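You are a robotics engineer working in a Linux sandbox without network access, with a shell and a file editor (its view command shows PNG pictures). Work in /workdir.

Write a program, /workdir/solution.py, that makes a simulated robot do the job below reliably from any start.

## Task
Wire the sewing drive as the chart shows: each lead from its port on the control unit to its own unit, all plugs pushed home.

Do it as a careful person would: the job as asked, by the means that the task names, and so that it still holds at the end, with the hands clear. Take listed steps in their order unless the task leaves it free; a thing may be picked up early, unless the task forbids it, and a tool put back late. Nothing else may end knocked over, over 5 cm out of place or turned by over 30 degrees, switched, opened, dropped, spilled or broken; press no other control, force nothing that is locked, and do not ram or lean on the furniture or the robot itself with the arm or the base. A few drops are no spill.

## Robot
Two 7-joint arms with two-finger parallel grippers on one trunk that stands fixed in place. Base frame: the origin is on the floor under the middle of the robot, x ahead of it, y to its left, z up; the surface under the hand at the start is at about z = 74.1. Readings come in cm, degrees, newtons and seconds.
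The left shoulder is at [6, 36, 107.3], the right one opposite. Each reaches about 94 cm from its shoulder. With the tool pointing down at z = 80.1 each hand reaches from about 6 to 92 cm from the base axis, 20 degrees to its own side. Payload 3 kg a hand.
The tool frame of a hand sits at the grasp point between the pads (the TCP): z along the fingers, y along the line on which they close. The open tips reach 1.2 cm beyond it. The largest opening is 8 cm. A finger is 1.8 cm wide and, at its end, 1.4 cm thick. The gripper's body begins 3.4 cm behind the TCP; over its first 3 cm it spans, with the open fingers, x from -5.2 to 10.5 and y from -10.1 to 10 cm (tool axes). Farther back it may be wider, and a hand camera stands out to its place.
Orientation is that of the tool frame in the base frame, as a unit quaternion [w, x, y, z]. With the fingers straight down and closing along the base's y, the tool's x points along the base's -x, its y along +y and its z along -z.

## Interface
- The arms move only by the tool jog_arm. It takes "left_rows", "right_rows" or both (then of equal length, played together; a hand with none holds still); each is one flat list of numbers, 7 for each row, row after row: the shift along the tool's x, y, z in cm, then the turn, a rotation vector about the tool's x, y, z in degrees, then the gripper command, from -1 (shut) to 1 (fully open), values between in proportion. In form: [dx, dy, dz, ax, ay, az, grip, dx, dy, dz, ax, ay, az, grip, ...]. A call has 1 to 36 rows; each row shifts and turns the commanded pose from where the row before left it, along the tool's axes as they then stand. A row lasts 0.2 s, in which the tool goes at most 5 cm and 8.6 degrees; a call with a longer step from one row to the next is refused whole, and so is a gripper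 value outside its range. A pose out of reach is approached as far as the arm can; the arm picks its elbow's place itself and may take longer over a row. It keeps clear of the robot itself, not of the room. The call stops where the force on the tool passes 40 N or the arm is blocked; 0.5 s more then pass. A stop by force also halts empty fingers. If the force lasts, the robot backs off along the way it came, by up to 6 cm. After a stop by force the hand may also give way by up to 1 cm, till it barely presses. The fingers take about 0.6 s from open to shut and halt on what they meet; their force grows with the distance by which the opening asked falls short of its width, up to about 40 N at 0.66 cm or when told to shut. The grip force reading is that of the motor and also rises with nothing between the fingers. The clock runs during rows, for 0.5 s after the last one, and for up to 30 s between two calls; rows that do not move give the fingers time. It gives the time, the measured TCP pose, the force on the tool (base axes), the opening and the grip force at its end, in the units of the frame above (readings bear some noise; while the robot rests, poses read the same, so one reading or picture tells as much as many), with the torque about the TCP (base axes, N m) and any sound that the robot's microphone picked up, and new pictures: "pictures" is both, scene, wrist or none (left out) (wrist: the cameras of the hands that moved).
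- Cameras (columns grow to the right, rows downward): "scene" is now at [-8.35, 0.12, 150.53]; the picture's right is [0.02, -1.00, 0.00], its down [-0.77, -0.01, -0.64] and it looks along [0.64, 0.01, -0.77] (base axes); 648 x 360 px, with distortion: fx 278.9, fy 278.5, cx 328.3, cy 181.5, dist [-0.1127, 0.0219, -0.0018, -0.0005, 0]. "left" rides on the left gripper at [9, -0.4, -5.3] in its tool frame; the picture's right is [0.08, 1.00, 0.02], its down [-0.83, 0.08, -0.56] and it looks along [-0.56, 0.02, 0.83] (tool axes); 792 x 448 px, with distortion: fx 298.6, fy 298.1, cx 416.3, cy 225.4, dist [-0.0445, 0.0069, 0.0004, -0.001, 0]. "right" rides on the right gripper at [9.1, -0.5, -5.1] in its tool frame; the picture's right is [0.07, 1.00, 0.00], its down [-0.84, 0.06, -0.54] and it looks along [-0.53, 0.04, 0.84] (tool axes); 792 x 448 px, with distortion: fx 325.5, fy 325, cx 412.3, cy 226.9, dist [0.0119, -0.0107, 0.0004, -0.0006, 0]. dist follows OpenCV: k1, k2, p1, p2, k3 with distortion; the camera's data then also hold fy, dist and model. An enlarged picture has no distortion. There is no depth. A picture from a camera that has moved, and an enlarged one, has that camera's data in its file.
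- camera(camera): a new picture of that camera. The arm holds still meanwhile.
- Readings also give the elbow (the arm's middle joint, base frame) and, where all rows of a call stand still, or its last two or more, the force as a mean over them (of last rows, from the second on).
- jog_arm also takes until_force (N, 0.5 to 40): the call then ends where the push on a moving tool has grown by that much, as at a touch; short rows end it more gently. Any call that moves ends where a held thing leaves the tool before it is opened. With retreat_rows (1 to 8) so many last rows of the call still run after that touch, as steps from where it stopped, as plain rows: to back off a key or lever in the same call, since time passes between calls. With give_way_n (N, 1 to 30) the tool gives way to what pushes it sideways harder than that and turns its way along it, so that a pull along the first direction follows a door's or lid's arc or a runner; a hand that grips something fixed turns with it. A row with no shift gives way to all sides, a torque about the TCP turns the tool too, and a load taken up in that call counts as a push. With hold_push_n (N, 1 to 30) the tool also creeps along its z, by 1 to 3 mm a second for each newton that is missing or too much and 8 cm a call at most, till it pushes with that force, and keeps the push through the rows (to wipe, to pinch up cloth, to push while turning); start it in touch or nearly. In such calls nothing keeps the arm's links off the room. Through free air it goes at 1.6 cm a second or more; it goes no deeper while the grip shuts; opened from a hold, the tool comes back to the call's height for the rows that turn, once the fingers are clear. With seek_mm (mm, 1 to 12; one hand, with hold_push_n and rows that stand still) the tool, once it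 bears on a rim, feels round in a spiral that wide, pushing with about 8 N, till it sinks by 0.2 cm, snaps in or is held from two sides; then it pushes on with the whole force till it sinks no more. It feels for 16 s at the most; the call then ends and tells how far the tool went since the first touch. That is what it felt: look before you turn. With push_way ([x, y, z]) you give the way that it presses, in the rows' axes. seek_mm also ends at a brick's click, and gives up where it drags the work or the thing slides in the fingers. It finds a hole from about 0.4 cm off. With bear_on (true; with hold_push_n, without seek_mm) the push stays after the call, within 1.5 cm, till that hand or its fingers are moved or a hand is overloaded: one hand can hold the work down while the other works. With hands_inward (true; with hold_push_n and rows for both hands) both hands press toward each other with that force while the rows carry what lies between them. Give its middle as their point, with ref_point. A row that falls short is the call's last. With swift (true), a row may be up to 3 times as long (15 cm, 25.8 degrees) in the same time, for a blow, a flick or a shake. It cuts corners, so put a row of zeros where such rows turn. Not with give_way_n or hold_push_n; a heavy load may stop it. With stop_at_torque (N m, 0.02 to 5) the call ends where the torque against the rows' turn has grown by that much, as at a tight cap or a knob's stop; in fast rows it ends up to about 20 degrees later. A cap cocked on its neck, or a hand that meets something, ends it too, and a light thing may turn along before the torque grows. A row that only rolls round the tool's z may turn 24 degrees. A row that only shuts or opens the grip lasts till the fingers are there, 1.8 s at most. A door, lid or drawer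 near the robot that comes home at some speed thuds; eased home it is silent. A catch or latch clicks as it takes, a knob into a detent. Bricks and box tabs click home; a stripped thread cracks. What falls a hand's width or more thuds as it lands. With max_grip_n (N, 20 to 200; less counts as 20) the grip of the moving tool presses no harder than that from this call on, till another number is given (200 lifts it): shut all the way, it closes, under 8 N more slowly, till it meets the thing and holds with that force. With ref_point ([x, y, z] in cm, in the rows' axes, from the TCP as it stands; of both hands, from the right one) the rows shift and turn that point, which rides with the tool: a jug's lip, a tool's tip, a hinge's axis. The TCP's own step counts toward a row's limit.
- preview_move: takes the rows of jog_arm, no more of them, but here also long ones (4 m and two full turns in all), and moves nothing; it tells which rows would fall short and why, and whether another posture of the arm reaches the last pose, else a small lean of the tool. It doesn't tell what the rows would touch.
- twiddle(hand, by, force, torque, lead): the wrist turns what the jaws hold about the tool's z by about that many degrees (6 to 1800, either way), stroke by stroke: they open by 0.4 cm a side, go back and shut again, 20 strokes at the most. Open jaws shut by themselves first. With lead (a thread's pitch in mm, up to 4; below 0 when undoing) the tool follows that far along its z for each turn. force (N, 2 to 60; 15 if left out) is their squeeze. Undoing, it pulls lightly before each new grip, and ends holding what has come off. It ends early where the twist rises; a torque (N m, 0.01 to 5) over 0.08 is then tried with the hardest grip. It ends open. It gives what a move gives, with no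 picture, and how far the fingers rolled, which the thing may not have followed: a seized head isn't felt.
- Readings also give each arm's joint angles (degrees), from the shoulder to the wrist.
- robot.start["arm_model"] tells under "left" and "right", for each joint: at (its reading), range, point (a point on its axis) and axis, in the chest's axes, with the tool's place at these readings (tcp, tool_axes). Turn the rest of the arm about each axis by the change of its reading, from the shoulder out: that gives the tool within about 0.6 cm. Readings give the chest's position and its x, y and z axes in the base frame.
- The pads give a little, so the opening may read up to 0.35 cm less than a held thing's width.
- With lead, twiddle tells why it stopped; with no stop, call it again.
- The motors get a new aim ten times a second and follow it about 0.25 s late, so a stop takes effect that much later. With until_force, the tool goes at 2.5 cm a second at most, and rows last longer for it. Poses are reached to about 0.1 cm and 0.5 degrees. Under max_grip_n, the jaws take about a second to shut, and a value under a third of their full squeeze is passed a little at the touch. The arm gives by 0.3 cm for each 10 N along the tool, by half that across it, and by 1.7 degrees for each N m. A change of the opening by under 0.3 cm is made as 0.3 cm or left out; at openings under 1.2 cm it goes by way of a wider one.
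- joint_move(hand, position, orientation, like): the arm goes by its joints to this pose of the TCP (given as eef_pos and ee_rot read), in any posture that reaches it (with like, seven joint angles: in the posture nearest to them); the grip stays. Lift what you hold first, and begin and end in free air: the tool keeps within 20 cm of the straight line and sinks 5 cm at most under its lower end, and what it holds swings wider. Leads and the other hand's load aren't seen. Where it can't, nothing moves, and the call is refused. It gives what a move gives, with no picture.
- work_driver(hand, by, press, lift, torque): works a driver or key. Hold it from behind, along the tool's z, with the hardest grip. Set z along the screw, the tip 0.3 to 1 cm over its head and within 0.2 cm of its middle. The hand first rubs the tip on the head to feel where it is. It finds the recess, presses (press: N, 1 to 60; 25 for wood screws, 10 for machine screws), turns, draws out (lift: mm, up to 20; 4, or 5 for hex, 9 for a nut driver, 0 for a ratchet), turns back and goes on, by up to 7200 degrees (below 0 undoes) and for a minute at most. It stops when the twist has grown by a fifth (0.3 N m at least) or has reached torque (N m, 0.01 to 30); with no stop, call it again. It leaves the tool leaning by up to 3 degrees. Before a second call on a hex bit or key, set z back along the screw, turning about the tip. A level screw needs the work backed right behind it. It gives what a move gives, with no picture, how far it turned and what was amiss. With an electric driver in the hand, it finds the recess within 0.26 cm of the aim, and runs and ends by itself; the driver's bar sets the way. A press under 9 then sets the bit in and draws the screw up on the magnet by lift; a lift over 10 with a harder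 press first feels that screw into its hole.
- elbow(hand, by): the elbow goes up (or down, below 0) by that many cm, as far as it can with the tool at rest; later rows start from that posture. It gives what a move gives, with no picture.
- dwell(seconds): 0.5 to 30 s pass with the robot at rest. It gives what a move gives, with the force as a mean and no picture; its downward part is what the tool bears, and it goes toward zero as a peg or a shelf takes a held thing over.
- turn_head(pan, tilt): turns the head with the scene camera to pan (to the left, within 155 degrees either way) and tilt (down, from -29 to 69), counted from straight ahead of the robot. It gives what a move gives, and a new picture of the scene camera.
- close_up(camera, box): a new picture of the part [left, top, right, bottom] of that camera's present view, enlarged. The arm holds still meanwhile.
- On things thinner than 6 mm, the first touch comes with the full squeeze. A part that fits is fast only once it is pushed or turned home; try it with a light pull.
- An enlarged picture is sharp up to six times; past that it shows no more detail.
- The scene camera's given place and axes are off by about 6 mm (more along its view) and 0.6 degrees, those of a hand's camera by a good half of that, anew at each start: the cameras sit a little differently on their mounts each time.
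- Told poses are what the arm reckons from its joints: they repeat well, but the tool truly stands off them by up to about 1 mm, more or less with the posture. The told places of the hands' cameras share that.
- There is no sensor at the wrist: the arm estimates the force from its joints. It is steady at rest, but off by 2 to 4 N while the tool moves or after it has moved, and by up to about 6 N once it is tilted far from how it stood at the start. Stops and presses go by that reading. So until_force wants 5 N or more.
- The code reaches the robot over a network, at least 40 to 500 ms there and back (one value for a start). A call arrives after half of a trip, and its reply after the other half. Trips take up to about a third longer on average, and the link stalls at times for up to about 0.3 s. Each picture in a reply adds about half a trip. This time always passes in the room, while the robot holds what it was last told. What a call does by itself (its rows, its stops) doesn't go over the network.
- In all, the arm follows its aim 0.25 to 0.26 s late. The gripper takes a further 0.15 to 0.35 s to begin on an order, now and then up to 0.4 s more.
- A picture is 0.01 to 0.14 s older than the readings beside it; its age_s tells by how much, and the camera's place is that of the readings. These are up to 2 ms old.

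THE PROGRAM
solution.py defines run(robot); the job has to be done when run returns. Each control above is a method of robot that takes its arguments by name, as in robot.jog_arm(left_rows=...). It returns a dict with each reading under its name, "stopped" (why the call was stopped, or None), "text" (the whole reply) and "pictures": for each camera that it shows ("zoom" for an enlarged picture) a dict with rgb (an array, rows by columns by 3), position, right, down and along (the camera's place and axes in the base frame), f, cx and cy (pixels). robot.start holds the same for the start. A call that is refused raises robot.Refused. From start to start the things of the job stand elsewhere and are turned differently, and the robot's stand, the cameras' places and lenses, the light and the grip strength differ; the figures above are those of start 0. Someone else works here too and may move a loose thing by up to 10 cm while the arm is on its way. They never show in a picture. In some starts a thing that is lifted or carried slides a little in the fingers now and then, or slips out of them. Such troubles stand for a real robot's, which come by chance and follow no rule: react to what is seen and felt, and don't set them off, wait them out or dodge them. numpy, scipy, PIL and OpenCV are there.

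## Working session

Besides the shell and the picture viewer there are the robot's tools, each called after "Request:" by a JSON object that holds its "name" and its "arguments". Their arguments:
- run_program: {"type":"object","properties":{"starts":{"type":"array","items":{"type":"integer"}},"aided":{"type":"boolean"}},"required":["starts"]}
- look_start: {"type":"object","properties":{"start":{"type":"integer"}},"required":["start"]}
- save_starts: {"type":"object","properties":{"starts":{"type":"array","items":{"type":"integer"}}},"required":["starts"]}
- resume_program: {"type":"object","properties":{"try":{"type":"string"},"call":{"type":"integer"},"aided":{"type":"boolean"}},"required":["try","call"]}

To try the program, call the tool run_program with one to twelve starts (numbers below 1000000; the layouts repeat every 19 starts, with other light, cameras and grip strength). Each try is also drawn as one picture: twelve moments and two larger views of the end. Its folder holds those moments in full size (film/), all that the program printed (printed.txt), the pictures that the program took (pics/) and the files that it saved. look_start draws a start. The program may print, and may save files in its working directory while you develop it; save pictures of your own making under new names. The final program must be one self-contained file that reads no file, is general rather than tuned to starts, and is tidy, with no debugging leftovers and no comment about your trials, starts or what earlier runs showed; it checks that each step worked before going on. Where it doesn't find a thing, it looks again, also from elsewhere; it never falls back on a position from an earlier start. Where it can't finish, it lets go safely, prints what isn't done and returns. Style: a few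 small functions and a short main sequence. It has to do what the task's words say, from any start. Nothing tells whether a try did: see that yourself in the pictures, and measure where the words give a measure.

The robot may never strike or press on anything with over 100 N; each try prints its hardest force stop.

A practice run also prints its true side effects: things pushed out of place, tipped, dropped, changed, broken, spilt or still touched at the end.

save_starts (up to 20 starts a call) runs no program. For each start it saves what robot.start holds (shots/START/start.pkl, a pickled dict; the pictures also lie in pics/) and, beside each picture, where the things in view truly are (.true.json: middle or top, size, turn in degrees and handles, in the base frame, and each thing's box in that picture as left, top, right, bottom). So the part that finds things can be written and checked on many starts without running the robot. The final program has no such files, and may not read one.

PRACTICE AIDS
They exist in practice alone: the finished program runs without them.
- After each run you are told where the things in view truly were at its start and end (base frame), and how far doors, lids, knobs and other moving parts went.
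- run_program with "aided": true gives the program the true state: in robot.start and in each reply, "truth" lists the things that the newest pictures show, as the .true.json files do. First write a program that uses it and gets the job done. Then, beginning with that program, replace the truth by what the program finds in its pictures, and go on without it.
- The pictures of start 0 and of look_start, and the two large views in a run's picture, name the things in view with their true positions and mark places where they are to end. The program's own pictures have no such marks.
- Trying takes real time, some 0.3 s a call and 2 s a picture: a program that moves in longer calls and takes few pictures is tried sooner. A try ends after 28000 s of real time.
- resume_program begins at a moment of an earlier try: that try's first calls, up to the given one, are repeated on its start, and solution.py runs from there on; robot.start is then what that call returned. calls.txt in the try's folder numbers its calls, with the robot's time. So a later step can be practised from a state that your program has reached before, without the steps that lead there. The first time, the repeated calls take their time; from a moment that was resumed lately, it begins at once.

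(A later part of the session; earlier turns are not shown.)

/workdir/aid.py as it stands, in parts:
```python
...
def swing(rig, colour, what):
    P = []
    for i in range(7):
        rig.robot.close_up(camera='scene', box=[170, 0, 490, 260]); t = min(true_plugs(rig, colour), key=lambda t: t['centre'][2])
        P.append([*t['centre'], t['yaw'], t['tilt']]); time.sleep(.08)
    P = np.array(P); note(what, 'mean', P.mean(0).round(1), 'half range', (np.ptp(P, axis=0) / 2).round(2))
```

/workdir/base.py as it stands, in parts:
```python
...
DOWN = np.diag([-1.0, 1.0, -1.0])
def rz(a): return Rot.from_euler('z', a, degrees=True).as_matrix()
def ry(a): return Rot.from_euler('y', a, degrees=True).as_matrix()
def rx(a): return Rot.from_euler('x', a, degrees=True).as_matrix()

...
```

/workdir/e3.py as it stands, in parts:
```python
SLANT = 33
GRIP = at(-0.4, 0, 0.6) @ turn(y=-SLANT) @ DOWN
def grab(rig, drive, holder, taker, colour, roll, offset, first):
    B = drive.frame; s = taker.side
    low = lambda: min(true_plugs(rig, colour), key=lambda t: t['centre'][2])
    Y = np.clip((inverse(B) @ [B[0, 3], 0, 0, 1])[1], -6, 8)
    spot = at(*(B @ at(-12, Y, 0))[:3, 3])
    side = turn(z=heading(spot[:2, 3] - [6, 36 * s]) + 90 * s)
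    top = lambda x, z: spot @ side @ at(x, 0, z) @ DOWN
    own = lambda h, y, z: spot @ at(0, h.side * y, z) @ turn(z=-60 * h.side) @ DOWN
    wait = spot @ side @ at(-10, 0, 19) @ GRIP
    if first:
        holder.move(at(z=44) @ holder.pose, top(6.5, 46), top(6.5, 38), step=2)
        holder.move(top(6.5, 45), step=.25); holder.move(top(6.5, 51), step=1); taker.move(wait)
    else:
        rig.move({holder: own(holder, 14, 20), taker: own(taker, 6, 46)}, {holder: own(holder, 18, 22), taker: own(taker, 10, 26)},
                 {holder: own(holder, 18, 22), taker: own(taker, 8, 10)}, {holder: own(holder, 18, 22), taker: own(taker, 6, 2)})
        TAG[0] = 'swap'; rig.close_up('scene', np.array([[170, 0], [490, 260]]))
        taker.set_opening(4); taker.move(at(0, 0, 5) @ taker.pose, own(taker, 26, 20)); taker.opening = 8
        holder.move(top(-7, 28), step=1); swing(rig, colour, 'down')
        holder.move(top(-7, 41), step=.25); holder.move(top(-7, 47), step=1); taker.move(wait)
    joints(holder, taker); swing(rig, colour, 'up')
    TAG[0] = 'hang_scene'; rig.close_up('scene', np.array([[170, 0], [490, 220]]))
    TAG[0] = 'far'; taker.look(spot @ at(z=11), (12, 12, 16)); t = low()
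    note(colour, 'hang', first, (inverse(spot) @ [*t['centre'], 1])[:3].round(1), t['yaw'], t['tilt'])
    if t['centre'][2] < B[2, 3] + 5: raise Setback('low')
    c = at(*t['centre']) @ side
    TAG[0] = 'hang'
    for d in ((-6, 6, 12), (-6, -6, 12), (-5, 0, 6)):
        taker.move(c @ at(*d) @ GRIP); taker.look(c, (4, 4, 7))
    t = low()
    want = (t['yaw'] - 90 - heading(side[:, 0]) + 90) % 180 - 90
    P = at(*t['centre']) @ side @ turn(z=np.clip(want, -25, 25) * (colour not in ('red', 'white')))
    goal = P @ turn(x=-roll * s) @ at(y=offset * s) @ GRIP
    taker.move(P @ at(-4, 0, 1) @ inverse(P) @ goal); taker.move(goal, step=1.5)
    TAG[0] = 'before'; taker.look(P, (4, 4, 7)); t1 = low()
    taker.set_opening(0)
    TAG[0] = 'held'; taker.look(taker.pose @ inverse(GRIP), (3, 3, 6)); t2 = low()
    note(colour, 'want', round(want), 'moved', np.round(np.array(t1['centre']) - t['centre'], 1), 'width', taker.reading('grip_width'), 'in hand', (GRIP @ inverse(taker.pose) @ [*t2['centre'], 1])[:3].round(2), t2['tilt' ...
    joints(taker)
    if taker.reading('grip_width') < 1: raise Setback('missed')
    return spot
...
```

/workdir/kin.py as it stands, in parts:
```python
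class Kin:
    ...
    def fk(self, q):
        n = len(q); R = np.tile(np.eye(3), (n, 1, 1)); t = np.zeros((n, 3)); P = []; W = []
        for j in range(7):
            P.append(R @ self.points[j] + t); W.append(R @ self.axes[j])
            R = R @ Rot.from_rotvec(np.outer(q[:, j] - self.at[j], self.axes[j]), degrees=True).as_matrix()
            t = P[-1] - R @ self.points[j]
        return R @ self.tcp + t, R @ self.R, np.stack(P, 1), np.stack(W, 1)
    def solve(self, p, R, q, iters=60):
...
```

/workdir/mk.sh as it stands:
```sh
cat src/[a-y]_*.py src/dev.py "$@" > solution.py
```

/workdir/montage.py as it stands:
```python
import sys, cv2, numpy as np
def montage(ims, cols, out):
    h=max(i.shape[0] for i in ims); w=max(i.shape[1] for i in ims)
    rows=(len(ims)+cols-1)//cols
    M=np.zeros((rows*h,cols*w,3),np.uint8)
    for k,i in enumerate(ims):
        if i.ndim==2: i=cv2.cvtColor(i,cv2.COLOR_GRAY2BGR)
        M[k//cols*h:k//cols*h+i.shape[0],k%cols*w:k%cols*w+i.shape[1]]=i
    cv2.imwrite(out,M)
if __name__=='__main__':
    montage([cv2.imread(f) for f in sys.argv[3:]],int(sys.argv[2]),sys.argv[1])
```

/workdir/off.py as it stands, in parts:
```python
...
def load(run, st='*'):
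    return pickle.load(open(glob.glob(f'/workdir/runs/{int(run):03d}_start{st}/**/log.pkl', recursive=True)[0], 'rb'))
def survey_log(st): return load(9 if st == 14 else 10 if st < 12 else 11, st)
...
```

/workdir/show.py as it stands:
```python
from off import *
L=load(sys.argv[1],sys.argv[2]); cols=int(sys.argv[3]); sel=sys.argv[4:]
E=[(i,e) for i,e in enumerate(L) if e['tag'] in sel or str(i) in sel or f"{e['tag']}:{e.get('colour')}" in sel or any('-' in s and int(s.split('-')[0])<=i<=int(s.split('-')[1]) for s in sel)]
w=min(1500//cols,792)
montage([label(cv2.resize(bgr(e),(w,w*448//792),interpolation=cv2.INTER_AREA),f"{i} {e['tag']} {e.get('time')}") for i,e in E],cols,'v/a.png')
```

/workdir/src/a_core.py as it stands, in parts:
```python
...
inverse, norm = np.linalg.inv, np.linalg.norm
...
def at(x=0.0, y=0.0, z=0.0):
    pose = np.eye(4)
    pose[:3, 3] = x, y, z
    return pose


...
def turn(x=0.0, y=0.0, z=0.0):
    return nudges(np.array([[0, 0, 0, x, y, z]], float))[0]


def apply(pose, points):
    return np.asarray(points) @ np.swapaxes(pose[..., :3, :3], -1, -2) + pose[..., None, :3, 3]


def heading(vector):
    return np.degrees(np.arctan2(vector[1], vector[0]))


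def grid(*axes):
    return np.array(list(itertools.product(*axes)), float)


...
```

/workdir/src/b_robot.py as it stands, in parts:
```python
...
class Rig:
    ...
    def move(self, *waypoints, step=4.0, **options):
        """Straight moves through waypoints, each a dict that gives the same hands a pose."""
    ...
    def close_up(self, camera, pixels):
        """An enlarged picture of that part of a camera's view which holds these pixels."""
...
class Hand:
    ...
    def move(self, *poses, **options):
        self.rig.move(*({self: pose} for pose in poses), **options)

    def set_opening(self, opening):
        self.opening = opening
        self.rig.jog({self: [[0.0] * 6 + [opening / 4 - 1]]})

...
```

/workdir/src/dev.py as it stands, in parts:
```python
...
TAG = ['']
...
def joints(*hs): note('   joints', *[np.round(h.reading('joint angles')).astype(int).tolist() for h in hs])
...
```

View /workdir/v/b.png

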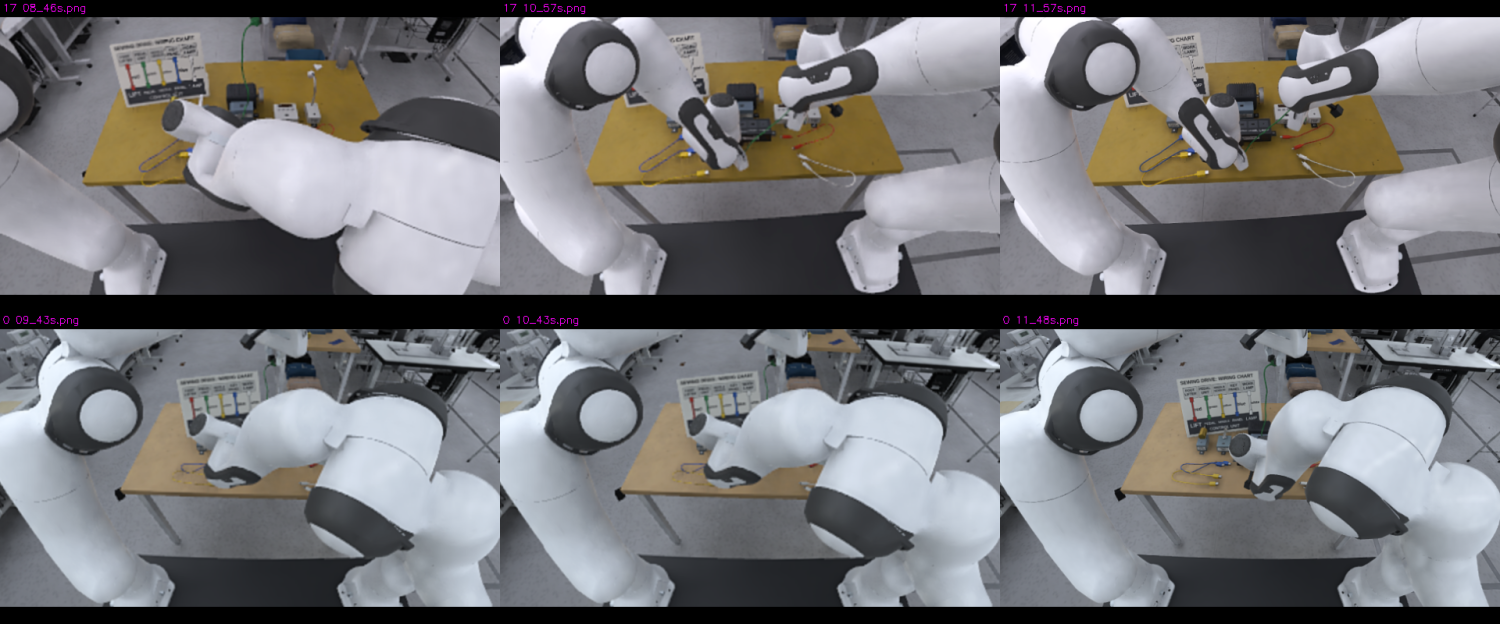

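View /workdir/v/a.png

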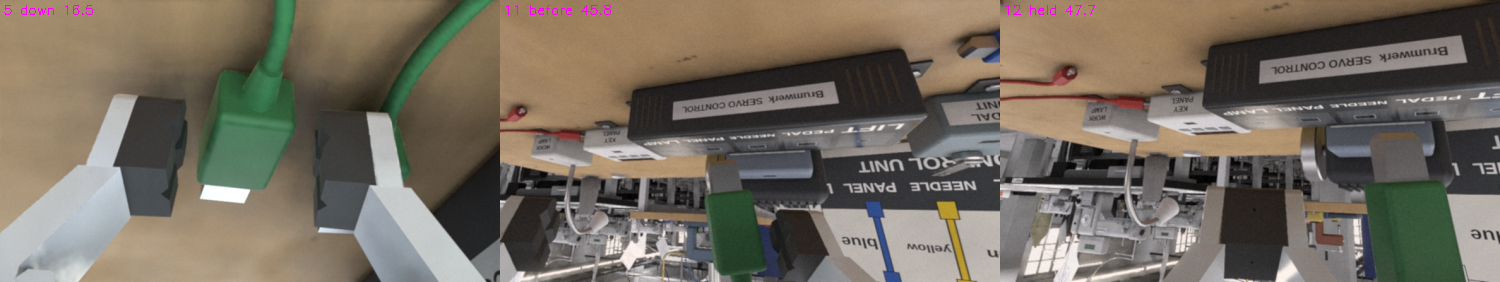

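```bash
cd /workdir && cat kin.py; for r in 003_start0 004_start0 006_start0 008_start0; do echo == $r; sed -n '/^def run/,$p' runs/$r/solution.py | head -22 | cut -c1-200; done; head -c 1500 runs/005_start17/printed.txt; cat t_room.py | head -30
```

```text
class Kin:
    def __init__(self, start, side):
        m = start['arm_model'][side]
        chest, axes = np.array(start['chest position']), np.array(start['chest axes']).T
        self.at = np.array(m['at']); self.lo, self.hi = np.array(m['range']).T
        self.points = np.array(m['point']) @ axes.T + chest
        self.axes = np.array(m['axis']) @ axes.T
        self.tcp = axes @ m['tcp'] + chest
        self.R = axes @ np.array(m['tool_axes']).T
    def fk(self, q):
        n = len(q); R = np.tile(np.eye(3), (n, 1, 1)); t = np.zeros((n, 3)); P = []; W = []
        for j in range(7):
            P.append(R @ self.points[j] + t); W.append(R @ self.axes[j])
            R = R @ Rot.from_rotvec(np.outer(q[:, j] - self.at[j], self.axes[j]), degrees=True).as_matrix()
            t = P[-1] - R @ self.points[j]
        return R @ self.tcp + t, R @ self.R, np.stack(P, 1), np.stack(W, 1)
    def solve(self, p, R, q, iters=60):
        q = q.copy()
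        for i in range(iters):
            t, Rc, P, W = self.fk(q)
            e = np.hstack([(p - t) / 30, Rot.from_matrix(R @ Rc.transpose(0, 2, 1)).as_rotvec()])
            J = np.concatenate([np.cross(W, t[:, None] - P) / 30, W], 2).transpose(0, 2, 1)
            ease = (np.clip(self.lo + 35 - q, 0, None) - np.clip(q - self.hi + 35, 0, None)) * .5
            ease[:, 2] -= .05 * q[:, 2]
            ease = np.radians(ease) * (i < iters - 10)
            r = e - (J @ ease[..., None])[..., 0]
            dq = np.degrees(ease + (J.transpose(0, 2, 1) @ np.linalg.solve(J @ J.transpose(0, 2, 1) + .002 * np.eye(6), r[..., None]))[..., 0])
            q = np.clip(q + dq / np.maximum(1, np.abs(dq).max(1, keepdims=True) / 20), self.lo, self.hi)
        room = np.minimum(q - self.lo, self.hi - q).min(1)
        return q, np.where(np.abs(e).max(1) < .005, room, -1 - 30 * np.abs(e).max(1))
    def best(self, p, R):
        seeds = np.array([[15, 10, 5, 110, a, 60, c] for a in (-60, 0, 60) for c in (-150, -45, 60)], float)
        q, room = self.solve(np.tile(p, (9, 1)), np.tile(R, (9, 1, 1)), seeds)
        k = np.argmax(np.minimum(room, 30) - .1 * np.abs(q[:, 2]) * (room > 0))
        return q[k], room[k]
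== 003_start0
def run(robot):
    b = Bot(robot)
    b.move('right', [50, -10, 103], rz(90) @ ry(-57) @ DOWN)
    b.move('left', [50, 22, 100], DOWN)
    p = b.shot('right', 'hand')
    u, v = project(p, [48, 22, 106])[0]
    b.shot('right', 'handz', [u - 200, v - 110, u + 200, v + 110])
    b.move('left', [50, 22, 100], rz(-90) @ DOWN)
    b.setgrip('left', 1.7)
    p = b.shot('right', 'hand2')
    b.shot('right', 'handz2', [u - 200, v - 110, u + 200, v + 110])
    u, v = project(p, [50, 22, 101])[0]
    b.shot('right', 'handz3', [u - 70, v - 40, u + 70, v + 40])
    b.move('left', [50, 22, 100], DOWN)
    b.shot('right', 'handz4', [u - 70, v - 40, u + 70, v + 40])
    b.setgrip('left', 8)
    b.move('right', [50, -40, 103], DOWN)
    for y in (28, 16, 4):
        for x, t in ((62, 0), (78, 25)):
            b.move('left', [x, y, 104], ry(t) @ DOWN)
            b.shot('left', f'u{x}_{y}')
            b.shot('left', f'uz{x}_{y}', [220, 70, 620, 296])
== 004_start0
def run(robot):
    b = Bot(robot)
    th = 41
    b.move('right', [66, -22, 90], rz(70) @ ry(-60) @ DOWN)
    R = grip_R(-98, th)
    n = rz(-98)[:, 0]
    p = np.array([52.3, 18.1, 74.1 + 1.4]) - 0.55 * n
    b.move('left', p + [0, 0, 12], R); tail(b.st)
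    b.setgrip('left', 2.8)
    b.move('left', p + [0, 0, 3], R)
    b.shot('left', 'pre')
    b.move('left', p, R, until_force=8); tail(b.st)
    b.setgrip('left', 0); tail(b.st)
    look_at(b, 'scene', 'grip', p, 54)
    b.move('left', p + [0, 0, 12], R)
    look_at(b, 'left', 'held', p + [0, 0, 12] + n, 100)
    R2 = rz(-1) @ ry(-th) @ DOWN
    b.move('left', [58, 10, 90], R2)
    look_at(b, 'scene', 'turned', [60, 5, 80], 130)
    look_at(b, 'right', 'side', [58, 10, 89], 66)
    port = np.array([73.28, -1.64, 79.6])
    b.move('left', port + [0.7, 0, 8], R2)
== 006_start0
def run(robot):
    b = Bot(robot)
    R = grip_R(-98, 90)
    n = rz(-98)[:, 0]
    p = np.array([52.3, 18.1, 74.1 + 1.35]) + 1.1 * n
    b.move('left', p + [0, 0, 12], R)
    b.setgrip('left', 2.6)
    b.move('left', p + [0, 0, 3], R)
    b.move('left', p, R, step=1)
    b.setgrip('left', 0)
    b.move('right', [40, -12, 92], rz(70) @ ry(-35) @ DOWN)
    for z, th in ((90, 90), (103, 120), (115, 150), (124, 160)):
        b.move('left', [50, 16, z], grip_R(-98, th), step=2)
        look_at(b, 'scene', f'lift{z}', [50, 16, 92], 170)
        truth(b, 'yellow')
    b.shot('right', 'r1')
    b.move('left', [50, 0, 128], grip_R(-98, 160), step=2)
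    for i in range(14):
        truth(b, 'yellow')
        robot.dwell(seconds=0.5)
    P = min(truth(b, 'yellow'), key=lambda t: t[0][2])[0]
    look_at(b, 'right', 'r2', P, 100)
== 008_start0
def run(robot):
    b = Bot(robot); K = {h: Kin(robot.start, h) for h in ('left', 'right')}
    for t, R in ((25, grip_R(90, 25)), (-50, rz(90) @ ry(-55) @ DOWN)):
        jm(b, K, 'right', [58, -52, 95], R)
        b.quiet = 1
        b.move('right', [58, -52, 82], R)
        b.move('right', [58, -52, 75], R, until_force=12, step=.5)
        print(t, b.pose('right')[0], b.st['right_wrist_force'], b.st['right_torque'], b.st['right_joint angles'])
        b.move('right', [58, -52, 95], R)
    b.quiet = 0
    RA = rz(90) @ ry(-90) @ DOWN; RB = rz(-90) @ ry(-42) @ DOWN
    jm(b, K, 'right', [45, -0.65, 95], RA)
    pb = np.array([45, .55, 97.4])
    jm(b, K, 'left', pb - 10 * RB[:, 2], RB)
    b.setgrip('left', 3); b.setgrip('right', 1.7)
    r = robot.preview_move(left_rows=[float(v) for r in b.rows('left', pb, RB, 1) for v in r]); print(r)
    r = robot.preview_move(left_rows=[0, 0, -30, 0, 0, 0, 0, 0, 80, 0, 0, 0, 0, 0]); print(r)
    for d in (3, 1, 0):
        b.move('left', pb - d * RB[:, 2], RB, step=1); tail(b.st)
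    b.setgrip('left', 1.7); tail(b.st)
    look_at(b, 'scene', 'ho', [45, 0, 97], 70)
    b.shot('left', 'l'); b.shot('right', 'r')
from base import *
exec(open('kin.py').read())
st=pickle.load(open('shots/0/start.pkl','rb'))
K=Kin(st,'left'); print(K.lo,K.hi)
def table(name,R,z,xs,ys):
    print(name, 'y',ys)
    for x in xs:
        print('  x',x,' | '.join('%3.0f j3 %3.0f j5 %4.0f j6 %3.0f'%((lambda q,r:(r,q[2],q[4],q[5]))(*K.best(np.array([x,y,z]),R))) for y in ys))
for t in (0,15,-20): table(f'hold tilt {t}',rz(-90)@ry(t)@DOWN,124,(38,50,62),(-6,6,18))
for r in (20,-20): table(f'grab roll {r}',rz(-90)@rx(r)@ry(-34)@DOWN,89,(38,50,62),(-10,0,10,20))
table('insert',ry(-34)@DOWN,81,(50,60,72,83),(-26,-18,-8,10,35))
table('insert yaw-30',rz(-30)@ry(-34)@DOWN,81,(50,60,72),(-26,-18,-8))
for y in (0,-90,-180): table(f'pick {y}',rz(y)@DOWN,75.5,(30,45,60,75),(-15,0,20,40))
```

```bash
cd /workdir && cat > t_up.py <<'E'
from base import *
exec(open('kin.py').read())
st=pickle.load(open('shots/0/start.pkl','rb'))
rng=np.random.default_rng(0)
for side,s in (('left',1),('right',-1)):
  K=Kin(st,side); print(K.lo,K.hi)
  def best(p,R):
    seeds=rng.uniform(K.lo*.7,K.hi*.7,(60,7)); seeds[:,3]=110; seeds[:,1]=rng.uniform(0,60,60)
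    q,r=K.solve(np.tile(p,(60,1)),np.tile(R,(60,1,1)),seeds,100); k=r.argmax(); return q[k],r[k]
  R=ry(-60)@rz(180)@DOWN
  for x in (50,62,74,83):
    print(x,' | '.join('%3.0f %s'%((lambda q,r:(r,np.round(q).astype(int)))(*best(np.array([x,s*y,81]),R))) for y in (-12,10,32)))
E
python t_up.py; python - <<'E'
import pickle,numpy as np
F=pickle.load(open('/workdir/frames.pkl','rb'))
print(type(F))
for k in range(19):
    f=F[k]; B=f[0] if isinstance(f,(tuple,list)) else f
    print(k,np.round(B[:3,3],1),round(np.degrees(np.arctan2(B[1,0],B[0,0]))),end=' | ')
E
```

```text
[-164.  -99. -164.    6. -164.  -33. -209.] [164.  99. 164. 174. 164. 179. 119.]
50  60 [  58   39   -3  112 -103   46  -33] |  31 [  58   24  -19  140 -133   42   -8] |  -5 [  37   18  -26  155 -164   50    7]
62  51 [  46   48   -1   94 -106   40  -42] |  26 [  36   33   -7  121 -138   36  -16] |  -4 [ -46   38   45  134 -164   43  -34]
74  36 [ 37  63   1  69 -99  33 -59] |  28 [  28   46   -7   96 -136   25  -25] |   0 [ -45   56   48  110 -164   34  -53]
83  -1 [  43   96  -45   22  -15   25 -105] |  40 [  20   59   -3   73 -124   17  -43] |   8 [ 134  -77 -121   89 -156   30  -81]
[-164.  -99. -164.    6. -164.  -33. -209.] [164.  99. 164. 174. 164. 179. 119.]
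50  60 [  57   39   -2  112 -103   46  -34] |  31 [  54   24  -15  140 -133   43   -9] |  -5 [  31   17  -21  155 -164   50    5]
62  51 [  45   48    0   95 -106   40  -43] |  26 [  37   33   -9  121 -138   36  -16] |  -3 [ 110  -64 -118  136 -164   49  -65]
74  36 [ 37  63   1  69 -99  33 -59] |  28 [  28   46   -7   96 -136   25  -25] |   1 [ 123  -71 -119  111 -163   39  -73]
83  -1 [  43   95  -43   22  -17   25 -104] |  40 [  20   59   -3   73 -124   17  -43] |   8 [ 134  -77 -121   89 -156   30  -81]
<class 'dict'>
0 [63.6 -1.  74.1] -1 | 1 [70.3 -7.7 74.4] -1 | 2 [60.9  4.5 74.1] 21 | 3 [ 62.2 -12.2  73.8] -1 | 4 [60.1 -4.3 73.1] -6 | 5 [55.5  6.2 74.2] 3 | 6 [ 58.3 -14.2  73.7] 6 | 7 [ 56.8 -13.7  74.9] -3 | 8 [60.2  0.8 73.1] 1 | 9 [ 68.4 -18.6  74.1] -6 | 10 [65.5 -3.3 74.9] 18 | 11 [ 72.3 -13.2  73.7] -6 | 12 [64.1 -1.8 74. ] -4 | 13 [57.9 -0.9 74.5] 0 | 14 [ 50.1 -17.   74.4] -5 | 15 [55.  -6.2 74.3] 1 | 16 [59.8 -8.6 74. ] 6 | 17 [52.3  1.1 74.5] -1 | 18 [56.8  8.8 73.5] 20 | 
```

```bash
cd /workdir
cat > t_wr.py <<'E'
from base import *
exec(open('kin.py').read())
st=pickle.load(open('shots/0/start.pkl','rb'))
K=Kin(st,'left')
for th,dh,roll in [(38,dh,r) for dh in (60,75,90) for r in (20,-20)]:
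    out=[]
    for x,y in ((38,-6),(38,6),(48,0),(60,-6),(60,6)):
        h=np.degrees(np.arctan2(y-36,x-6))-dh
        R=rz(h)@rx(roll)@ry(-th)@DOWN; p=np.array([x,y,88.])
        q,r=K.solve(p[None],R[None],np.array([[40,10,5,120,60,40,-120.]]),100)
        t,Rc,P,W=K.fk(q); P=P[0];W=W[0]
        a,b=np.linalg.lstsq(np.c_[W[4],-W[5]],P[5]-P[4],rcond=None)[0]; w=P[4]+a*W[4]
        d=[np.linalg.norm((w+k*W[5]-p)[:2]) for k in (-7,0,7)]
        out.append('%3.0f %s %s'%(r[0],np.round(q[0,4:]).astype(int),np.round(d).astype(int)))
    print(dh,roll,'lean x %.2f'%-R[0,2],' | '.join(out))
E
python t_wr.py
```

```text
60 20 lean x -0.28  37 [ 103   24 -164] [ 6 11 17] |  22 [ 110   26 -172] [ 6 10 16] |  41 [ 100   24 -161] [ 6 12 18] |  57 [  83   24 -141] [ 9 14 20] |  52 [  92   24 -152] [ 7 13 19]
60 -20 lean x 0.26  47 [  55   54 -105] [ 6 11 17] |  31 [  58   52 -112] [ 6 10 16] |  52 [  55   55 -104] [ 6 11 17] |  59 [ 50  62 -92] [ 7 13 18] |  66 [ 53  58 -98] [ 6 12 18]
75 20 lean x -0.11  38 [  85   34 -162] [ 6 12 18] |  23 [  90   34 -169] [ 6 11 17] |  42 [  83   34 -160] [ 6 12 18] |  65 [  71   36 -144] [ 8 14 19] |  54 [  78   35 -153] [ 7 13 19]
75 -20 lean x 0.41  54 [  45   63 -110] [ 6 11 16] |  37 [  46   60 -115] [ 6 10 16] |  59 [  45   65 -108] [ 6 11 17] |  53 [ 42  74 -97] [ 6 12 18] |  64 [  44   69 -103] [ 6 11 17]
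90 20 lean x 0.06  41 [  70   43 -163] [ 6 12 17] |  26 [  73   43 -170] [ 6 11 17] |  46 [  69   44 -161] [ 6 12 18] |  61 [  60   48 -148] [ 8 13 19] |  54 [  65   46 -155] [ 7 13 18]
90 -20 lean x 0.53  61 [  36   72 -115] [ 6 10 16] |  42 [  36   67 -120] [ 6  9 15] |  67 [  36   73 -114] [ 6 10 16] |  46 [  34   86 -103] [ 6 11 17] |  59 [  35   79 -109] [ 6 11 16]
```

```bash
cd /workdir && cat > t_wr.py <<'E'
from base import *
exec(open('kin.py').read())
st=pickle.load(open('shots/0/start.pkl','rb'))
K=Kin(st,'left')
def clear(q,p):
    t,Rc,P,W=K.fk(q); P=P[0];W=W[0]
    a,b=np.linalg.lstsq(np.c_[W[4],-W[5]],P[5]-P[4],rcond=None)[0]; w=P[4]+a*W[4]
    up=W[4]*np.sign((P[3]-w)@W[4])
    return min(np.linalg.norm((w+k*SG*W[5]+u*up-p)[:2]) for k in np.arange(0,11) for u in (0,5,10))
SG=-np.sign(K.fk(K.at[None])[3][0,5,1])
print('failed case',clear(np.array([[79, 11, -25, 142, 113, 12, -140.]]),np.array([39.9,-.6,0])),'good',clear(np.array([[-53, -44, 113, 135, 15, 40, 99.]]),np.array([40.3,-.6,0])))
for th,dh,roll in [(40,dh,r) for dh in (-70,-50,-30,0,30,60,90,120) for r in (20,-20)]:
    out=[]
    for x,y in ((38,0),(48,0),(60,0)):
        h=np.degrees(np.arctan2(y-36,x-6))-dh
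        R=rz(h)@rx(roll)@ry(-th)@DOWN; p=np.array([x,y,88.])
        q,r=K.solve(p[None],R[None],np.array([[40,10,5,120,dh*.6,40,-dh*1.3]]),100)
        out.append('%3.0f j3 %3.0f %s c %.1f'%(r[0],q[0,2],np.round(q[0,4:]).astype(int),clear(q,p)))
    print(dh,roll,' | '.join(out))
E
python t_wr.py
```

```text
failed case 3.644208657976202 good 15.314547923343861
-70 20  17 j3 -49 [-35  49 102] c 12.1 |  26 j3 -45 [-26  50  93] c 13.2 |  28 j3 -28 [-29  59  91] c 13.5
-70 -20 -19 j3  10 [-94  35 119] c 11.3 | -17 j3 -19 [-85  28 119] c 12.2 |  34 j3 -59 [19  8 85] c 19.4
-50 20  11 j3 -16 [-65  45 108] c 11.4 |  20 j3 -26 [-57  42  99] c 12.5 |  28 j3 -18 [-51  46  91] c 13.5
-50 -20  -1 j3  82 [-143   91  119] c 16.8 |  -1 j3  84 [-140   87  119] c 16.8 |  -1 j3  82 [-134   77  119] c 16.8
-30 20  11 j3  -1 [-89  36 108] c 11.4 |  18 j3  -7 [-83  34 101] c 12.2 |  29 j3 -10 [-72  33  90] c 13.6
-30 -20   9 j3  80 [-139   61  110] c 17.7 |   0 j3 -16 [  7 -33  37] c 20.7 |  10 j3 -16 [  5 -23  39] c 20.7
0 20   7 j3  43 [-129   24  112] c 10.9 |  20 j3  41 [-122   26   99] c 12.5 |  17 j3 -46 [ -6 -16  16] c 19.8
0 -20  31 j3   2 [ 131   19 -119] c 6.4 |   8 j3  43 [-16 -25   5] c 20.3 |  17 j3  43 [ -1 -16  -9] c 19.5
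30 20  16 j3 -56 [ 148   19 -172] c 5.5 |   0 j3  16 [ -8 -33 -37] c 20.7 |  10 j3  15 [ -5 -23 -39] c 20.6
30 -20  30 j3   1 [  88   36 -108] c 5.0 |  42 j3   2 [  84   36 -102] c 4.8 |  60 j3   2 [ 76  36 -91] c 5.5
60 20  29 j3   2 [ 107   28 -170] c 5.3 |  41 j3   1 [ 101   26 -162] c 4.8 |  58 j3   2 [  90   25 -150] c 5.6
60 -20  38 j3   1 [  59   54 -111] c 4.8 |  52 j3   0 [  57   56 -105] c 4.9 |  64 j3   0 [ 54  60 -97] c 4.9
90 20  33 j3   0 [  72   45 -168] c 5.1 |  46 j3   0 [  69   46 -162] c 4.8 |  56 j3  -0 [  64   49 -153] c 5.2
90 -20  51 j3   0 [  38   70 -119] c 2.1 |  67 j3  -0 [  37   74 -114] c 3.0 |  54 j3  -0 [  37   83 -107] c 3.4
120 20  36 j3   0 [  47   62 -173] c 3.9 |  40 j3  -0 [  46   66 -169] c 4.0 |  48 j3  -1 [  44   72 -161] c 4.8
120 -20  63 j3  -0 [  20   82 -131] c 1.0 |  61 j3  -0 [  21   89 -128] c 0.3 |  40 j3  -0 [  22  105 -122] c 2.2
```

```bash
cd /workdir
python - <<'E'
s=open('e3.py').read()
a=s.index("    Y = np.clip"); b=s.index("    joints(holder, taker); swing")
s=s[:a]+"""    spot = at(*min(apply(B, grid([-12], np.arange(-25, 26), [0])), key=lambda p: abs(norm(p[:2] - [6, 36 * s]) - 69)))
    side = turn(z=heading(spot[:2, 3] - [6, 36 * s]) - 25 * s)
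    top = lambda x, z: spot @ side @ at(x, 0, z) @ turn(z=180) @ DOWN
    own = lambda h, y, z: spot @ turn(z=heading(B[:, 0])) @ at(-2, h.side * y, z) @ turn(z=-40 * h.side) @ DOWN
    tip = turn(x=19 * s)
    wait = spot @ side @ at(-10, 0, 21) @ tip @ GRIP
    if first:
        holder.move(at(z=44) @ holder.pose, top(-6.5, 46), top(-6.5, 37), step=2)
        holder.move(top(-6.5, 44), step=.25); holder.move(top(-6.5, 54), step=1); taker.move(wait)
    else:
        rig.move({holder: own(holder, 0, 22), taker: own(taker, 22, 42)}, {holder: own(holder, 22, 22), taker: own(taker, 4, 20)},
                 {holder: own(holder, 24, 22), taker: own(taker, 0, 7)})
        taker.move(own(taker, 0, 2), step=.5, until_force=10)
        TAG[0] = 'swap'; rig.close_up('scene', np.array([[170, 0], [490, 260]]))
        taker.set_opening(4); taker.move(at(0, 0, 5) @ taker.pose, own(taker, 28, 22)); taker.opening = 8
        holder.move(top(7, 28), step=1); swing(rig, colour, 'down')
        holder.move(top(7, 41), step=.25); holder.move(top(7, 50), step=1); taker.move(wait)
"""+s[b:]
s=s.replace("goal = P @ turn(x=-roll * s) @ at(y=offset * s) @ GRIP","goal = P @ tip @ GRIP").replace("c @ at(*d) @ GRIP","c @ at(*d) @ tip @ GRIP")
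s=s.replace("spot @ at(z=11)","spot @ at(z=14)").replace("SLANT = 33","SLANT = 35").replace("at(-0.4, 0, 0.6)","at(-0.2, 0, 0.6)").replace("np.clip(want, -25, 25)","np.clip(want, -12, 12)")
open('e3.py','w').write(s)
E
./mk.sh aid.py e3.py
```

```text
(no output)
```

Request:
{"name": "run_program", "arguments": {"starts": [0,17], "aided": true}}

```text
start 0: the program ran to its end; ended at 57 s after 41 calls; force stops 0; side effects: drive green lead a is still touched; drive green lead b is still touched; drive green lead is still touched; picture: runs/020_start0/film.png
truly, at the start (base frame, cm): red lead middle [61.5, -37.4, 74.4]; red plug middle [59.1, -26.1, 74.8], turned 21.0 degrees; red plug middle [67.7, -26.3, 74.8], turned -31.0 degrees; green lead middle [52.0, 8.7, 74.4]; green plug middle [52.1, -1.3, 74.8], turned 2.0 degrees; green plug middle [55.4, -2.3, 74.8], turned 7.0 degrees; yellow lead middle [51.7, 30.4, 74.5]; yellow plug middle [48.1, 19.1, 74.8], turned 2.0 degrees; yellow plug middle [52.3, 18.1, 74.8], turned -8.0 degrees; blue lead middle [58.7, 27.2, 74.6]; blue plug middle [59.5, 17.5, 74.8], turned -14.0 degrees; blue plug middle [60.2, 14.5, 74.8], turned -14.0 degrees; white lead middle [45.7, -33.0, 74.4]; white plug middle [45.7, -22.3, 74.8], turned -24.0 degrees; white plug middle [48.8, -20.7, 74.8], turned -6.0 degrees; wiring chart middle [92.4, 19.0, 87.2], turned -78.0 degrees
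truly, at the end (base frame, cm): red lead middle [61.5, -37.4, 74.4]; red plug middle [59.1, -26.1, 74.8], turned 21.0 degrees; red plug middle [67.7, -26.3, 74.8], turned -31.0 degrees; green lead middle [48.4, -26.0, 86.1]; green plug middle [49.8, -16.2, 74.9], turned 48.0 degrees; green plug middle [48.6, -39.7, 95.0], turned 130.0 degrees; yellow lead middle [51.7, 30.4, 74.5]; yellow plug middle [48.1, 19.1, 74.8], turned 2.0 degrees; yellow plug middle [52.4, 18.1, 74.8], turned -7.0 degrees; blue lead middle [58.7, 27.2, 74.6]; blue plug middle [59.5, 17.5, 74.8], turned -14.0 degrees; blue plug middle [60.2, 14.5, 74.8], turned -14.0 degrees; white lead middle [45.7, -33.0, 74.4]; white plug middle [45.7, -22.3, 74.8], turned -24.0 degrees; white plug middle [48.8, -20.7, 74.8], turned -6.0 degrees

start 17: the program ran to its end; ended at 155 s after 138 calls; force stops 1, the hardest at 43 N; side effects: drive yellow lead a is still touched; drive yellow lead b is still touched; picture: runs/020_start17/film.png
truly, at the start (base frame, cm): red lead middle [49.7, -29.1, 74.8]; red plug middle [43.3, -19.9, 75.3], turned 22.0 degrees; red plug middle [48.5, -16.2, 75.3], turned -4.0 degrees; green lead middle [41.3, -1.0, 74.8]; green plug middle [36.5, -12.6, 75.3], turned -23.0 degrees; green plug middle [40.7, -12.8, 75.3], turned 0.0 degrees; yellow lead middle [35.2, 31.5, 74.8]; yellow plug middle [33.9, 16.7, 75.3], turned 7.0 degrees; yellow plug middle [42.4, 23.7, 75.3], turned 4.0 degrees; blue lead middle [42.1, 33.2, 75.1]; blue plug middle [44.2, 21.1, 75.3], turned -10.0 degrees; blue plug middle [51.8, 25.2, 75.3], turned 41.0 degrees; white lead middle [30.8, -31.5, 74.1]; white plug middle [34.6, -21.8, 75.2], turned -53.0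 degrees; white plug middle [38.5, -21.1, 75.2], turned -33.0 degrees; wiring chart middle [82.0, 36.0, 86.8], turned -84.0 degrees
truly, at the end (base frame, cm): red lead middle [49.7, -29.1, 74.8]; red plug middle [43.3, -19.9, 75.3], turned 21.0 degrees; red plug middle [48.5, -16.2, 75.3], turned -4.0 degrees; green lead middle [57.3, 6.9, 81.1]; green plug middle [52.4, 5.3, 81.6], turned 89.0 degrees; yellow lead middle [40.4, 22.5, 109.5]; yellow plug middle [40.0, 16.8, 127.4], turned -5.0 degrees; yellow plug middle [42.1, 21.1, 87.9], turned 163.0 degrees; blue lead middle [41.8, 33.1, 74.8]; blue plug middle [44.6, 20.9, 75.3], turned 3.0 degrees; blue plug middle [51.8, 25.2, 75.3], turned 41.0 degrees; wiring chart middle [82.0, 36.0, 86.8], turned -84.0 degrees
```

```bash
cd /workdir && cat runs/020*/notes.txt | grep -v '  [5-9]\.. socket' | cut -c1-200
```

```text
  18.0 green picked 0.73 [ 0.07  0.01 -1.  ] 1.63 [2.5, 3.2, 8.2]
  38.2    joints [27, -6, 4, 95, 0, 92, -76] [17, 16, 37, 133, 60, -12, -93]
  38.2 up mean [  50.8   15.1   87.9 -176.     8. ] half range [0. 0. 0. 0. 0.]
  38.2 green hang True [-1.2 -0.2 13.9] -176.0 8
  48.6 green want 21 moved [0. 0. 0.] width 1.66 in hand [ 0.35  0.07 -0.32] 19
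  48.6    joints [26, 35, 30, 118, 42, -11, -90]
  56.7 SETBACK stopped in row 11 (left hand): the force on the tool changed by as much as was asked; the commanded pose now lies on the row's line, as far along as the tool got
  18.3 green picked 0.07 [-0. -0. -1.] 1.83 [0.0, 0.8, 2.4]
  39.9    joints [24, -29, 4, 116, 1, 92, -67] [52, 14, 14, 128, 84, -6, -112]
  39.9 up mean [ 40.9  23.5  88.1 168.    4. ] half range [0.   0.05 0.   0.   0.  ]
  39.9 green hang True [ 0.3  0.2 13.7] 168.0 4
  49.0 green want -7 moved [0. 0. 0.] width 1.92 in hand [ 0.13 -0.03  0.01] 19
  49.0    joints [75, 36, -6, 108, 80, -8, -95]
  61.6 down mean [ 41.1 -11.1  75.4  -2.9  83.3] half range [0.2 0.6 0.  0.5 1. ]
  79.5    joints [133, 50, -146, 126, 25, 97, -114] [44, 12, 6, 139, -31, -11, -10]
  79.5 up mean [ 39.2 -24.9  89.5  27.   29. ] half range [0. 0. 0. 0. 0.]
  79.5 green hang False [-0.6 -1.2 15.1] 27.0 29
  89.1 green want 22 moved [0. 0. 0.] width 1.86 in hand [ 0.04  0.05 -0.37] 33
  89.1    joints [66, 31, -11, 110, -72, 1, 51]
  96.3 in hand [ 0.32  0.04 -0.42] 89.0 27
  96.3    joints [-11, 23, 25, 129, -115, 15, 119]
  96.3 socket 0.77 [-0.31  0.    0.07] 0.2
  99.5 stopped in row 8 (left hand): the force on the tool passed its limit at 43 N (the readings are from after the stop); the commanded pose is now the measured one
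  99.5 pushed None [-3.5, -3.5, 5.1] [-0.26 -0.79  2.53]
 104.5    seated at [-1.67 -8.47 -2.97] 85
 109.2 in hand [ 0.22 -0.11 -0.03] 89.0 4
 109.2    joints [117, 72, -69, 120, 80, 29, 6]
 109.2 socket 0.78 [-0.08 -0.03  0.12] 0.6
 112.6 pushed None [-4.7, -2.6, 15.4] [-0.02 -0.02  1.43]
 116.7    seated at [0.21 0.03 1.69] 1
 126.7 yellow picked 0.0 [ 0. -0. -1.] 1.83 [-1.9, 0.4, 0.6]
 145.6    joints [62, -32, -23, 115, -12, 94, -53] [134, 41, -76, 130, 103, 29, -107]
 145.6 up mean [ 41.1  23.5  87.9 169.4   4.1] half range [2.05 1.25 0.1  0.5  1.  ]
 145.6 yellow hang True [-0.6 -0.7 13.4] 170.0 4
 155.3 yellow want -5 moved [1.  0.3 0. ] width 0.0 in hand [-1.55 -2.85 -0.84] 12
 155.3    joints [121, 56, -60, 112, 108, 25, -95]
 155.3 SETBACK missed
```

```bash
cd /workdir && python show.py 20 17 4 13-32
```

```text
(no output)
```

View /workdir/v/a.png

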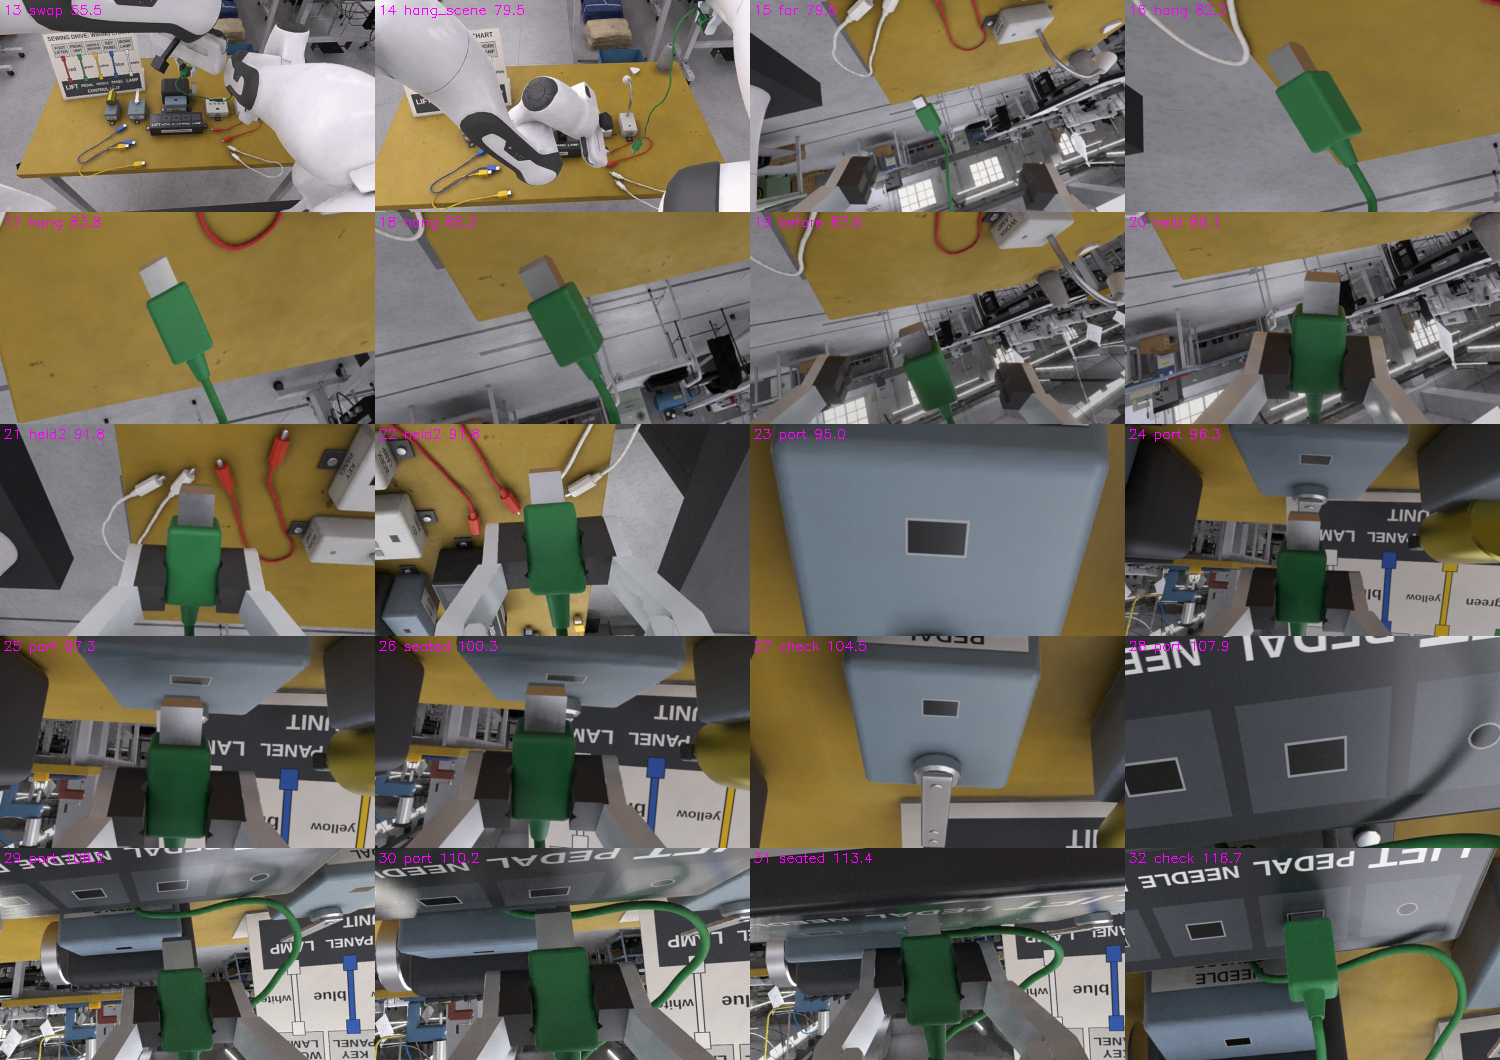

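```bash
cd /workdir && python show.py 20 17 2 13 14; python - <<'E'
from off import *
L=load(20,17)
for i in (12,13): print(L[i]['time'],{k:v[:3,3].round(1) for k,v in L[i]['poses'].items()})
E
sed -n 38,46p runs/020_start17/calls.txt; cat runs/020_start17/printed.txt | head
```

```text
49.0 {'left': array([ 39.9,  16.8, 128.3]), 'right': array([40.6, 23.3, 88.6])}
55.5 {'left': array([ 38.1,  -2.8, 114.4]), 'right': array([ 37.7, -26.3,  96.6])}
38 47.6 s close_up
39 49.0 s jog_arm
40 49.1 s close_up
41 52.4 s jog_arm
42 54.0 s jog_arm
43 54.8 s jog_arm
44 55.5 s jog_arm
45 55.6 s close_up
46 57.0 s jog_arm
```

View /workdir/v/a.png

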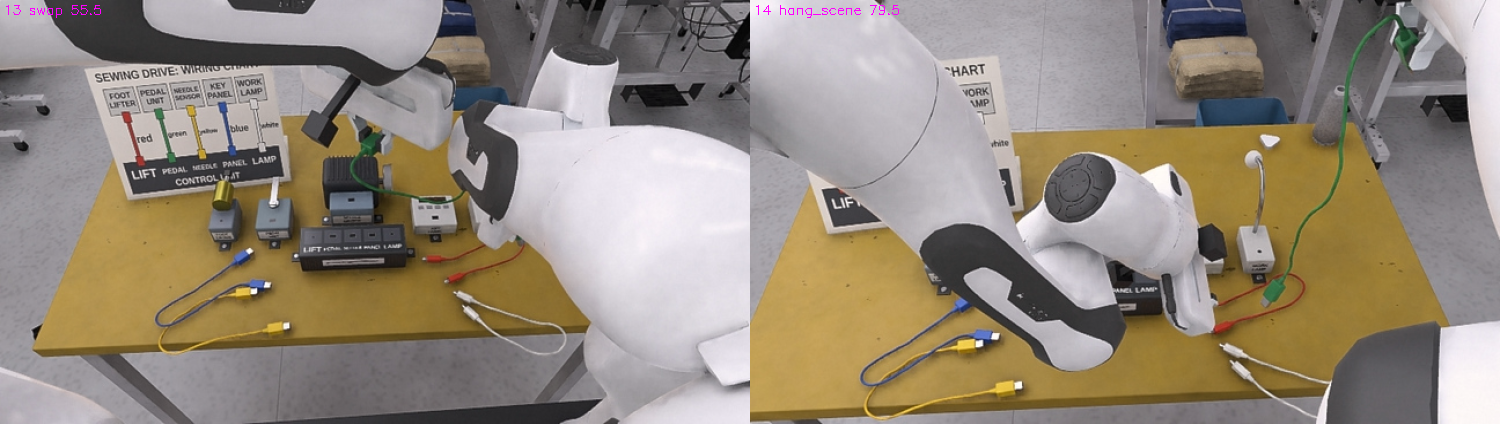

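```bash
cd /workdir
sed -n 1,25p t_cal.py; python - <<'E'
from off import *
L=survey_log(3)
for i in (0,1,2,10,11): print(i,{k:(v if k in('tag','cam','shift','gain') else '') for k,v in L[i].items()})
E
```

```text
exec(open('src/a_core.py').read())
import pickle,time,json
from montage import montage
ims=[]
B=pad_borders()
for st in range(20):
    S=pickle.load(open(f'shots/{st}/start.pkl','rb'))
    o=[]
    for h in ('left','right'):
        w,x,y,z=S[h+'_ee_rot']; T=at(*S[h+'_eef_pos']); T[:3,:3]=Rotation.from_quat([x,y,z,w]).as_matrix()
        v=View(S['pictures'][h]); t=time.time()
        r=np.linspace(-1.2,1.2,13)
        P,s=search(lambda p,g:darker_inside([v],B,p,g),T@nudges(grid(r,r,r,[0],[0],[0])),[.15]*3+[0]*3,(.15,.02))
        o.append(f'{(inverse(P)@T)[:3,3].round(2)} {s:.2f} {time.time()-t:.2f}s')
    print(st,*o)
for st in (0,19): print([(t['centre'],t['yaw'],t['size']) for t in json.load(open(f'shots/{st}/pics/000_scene.true.json'))['things'] if 'blue plug' in t['name'] or 'red plug' in t['name']])
0 {'pic': '', 'cam': 'left', 'tag': 'calibrate', 'colour': '', 'shift': array([0., 0., 0.]), 'gain': 1.0, 'time': '', 'poses': '', 'width': '', 'truth': '', 'place': '', 'B': '', 'start_truth': ''}
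1 {'pic': '', 'cam': 'right', 'tag': 'calibrate', 'colour': '', 'shift': array([0., 0., 0.]), 'gain': 1.0, 'time': '', 'poses': '', 'width': '', 'truth': '', 'place': ''}
2 {'pic': '', 'cam': 'scene', 'tag': 'scene', 'shift': 0.0, 'gain': 1.0}
10 {'pic': '', 'cam': 'left', 'tag': 'sweep', 'colour': '', 'shift': array([0.37963206, 0.05689562, 0.63793367]), 'gain': array([0.9642878, 1.0104318, 1.0274439], dtype=float32), 'time': '', 'poses': '', 'width': '', 'truth': '', 'place': ''}
11 {'pic': '', 'cam': 'right', 'tag': 'sweep', 'colour': '', 'shift': array([-0.03368694,  0.09842314,  0.4651841 ]), 'gain': array([0.9354201, 1.0304284, 1.0411339], dtype=float32), 'time': '', 'poses': '', 'width': '', 'truth': '', 'place': ''}
```

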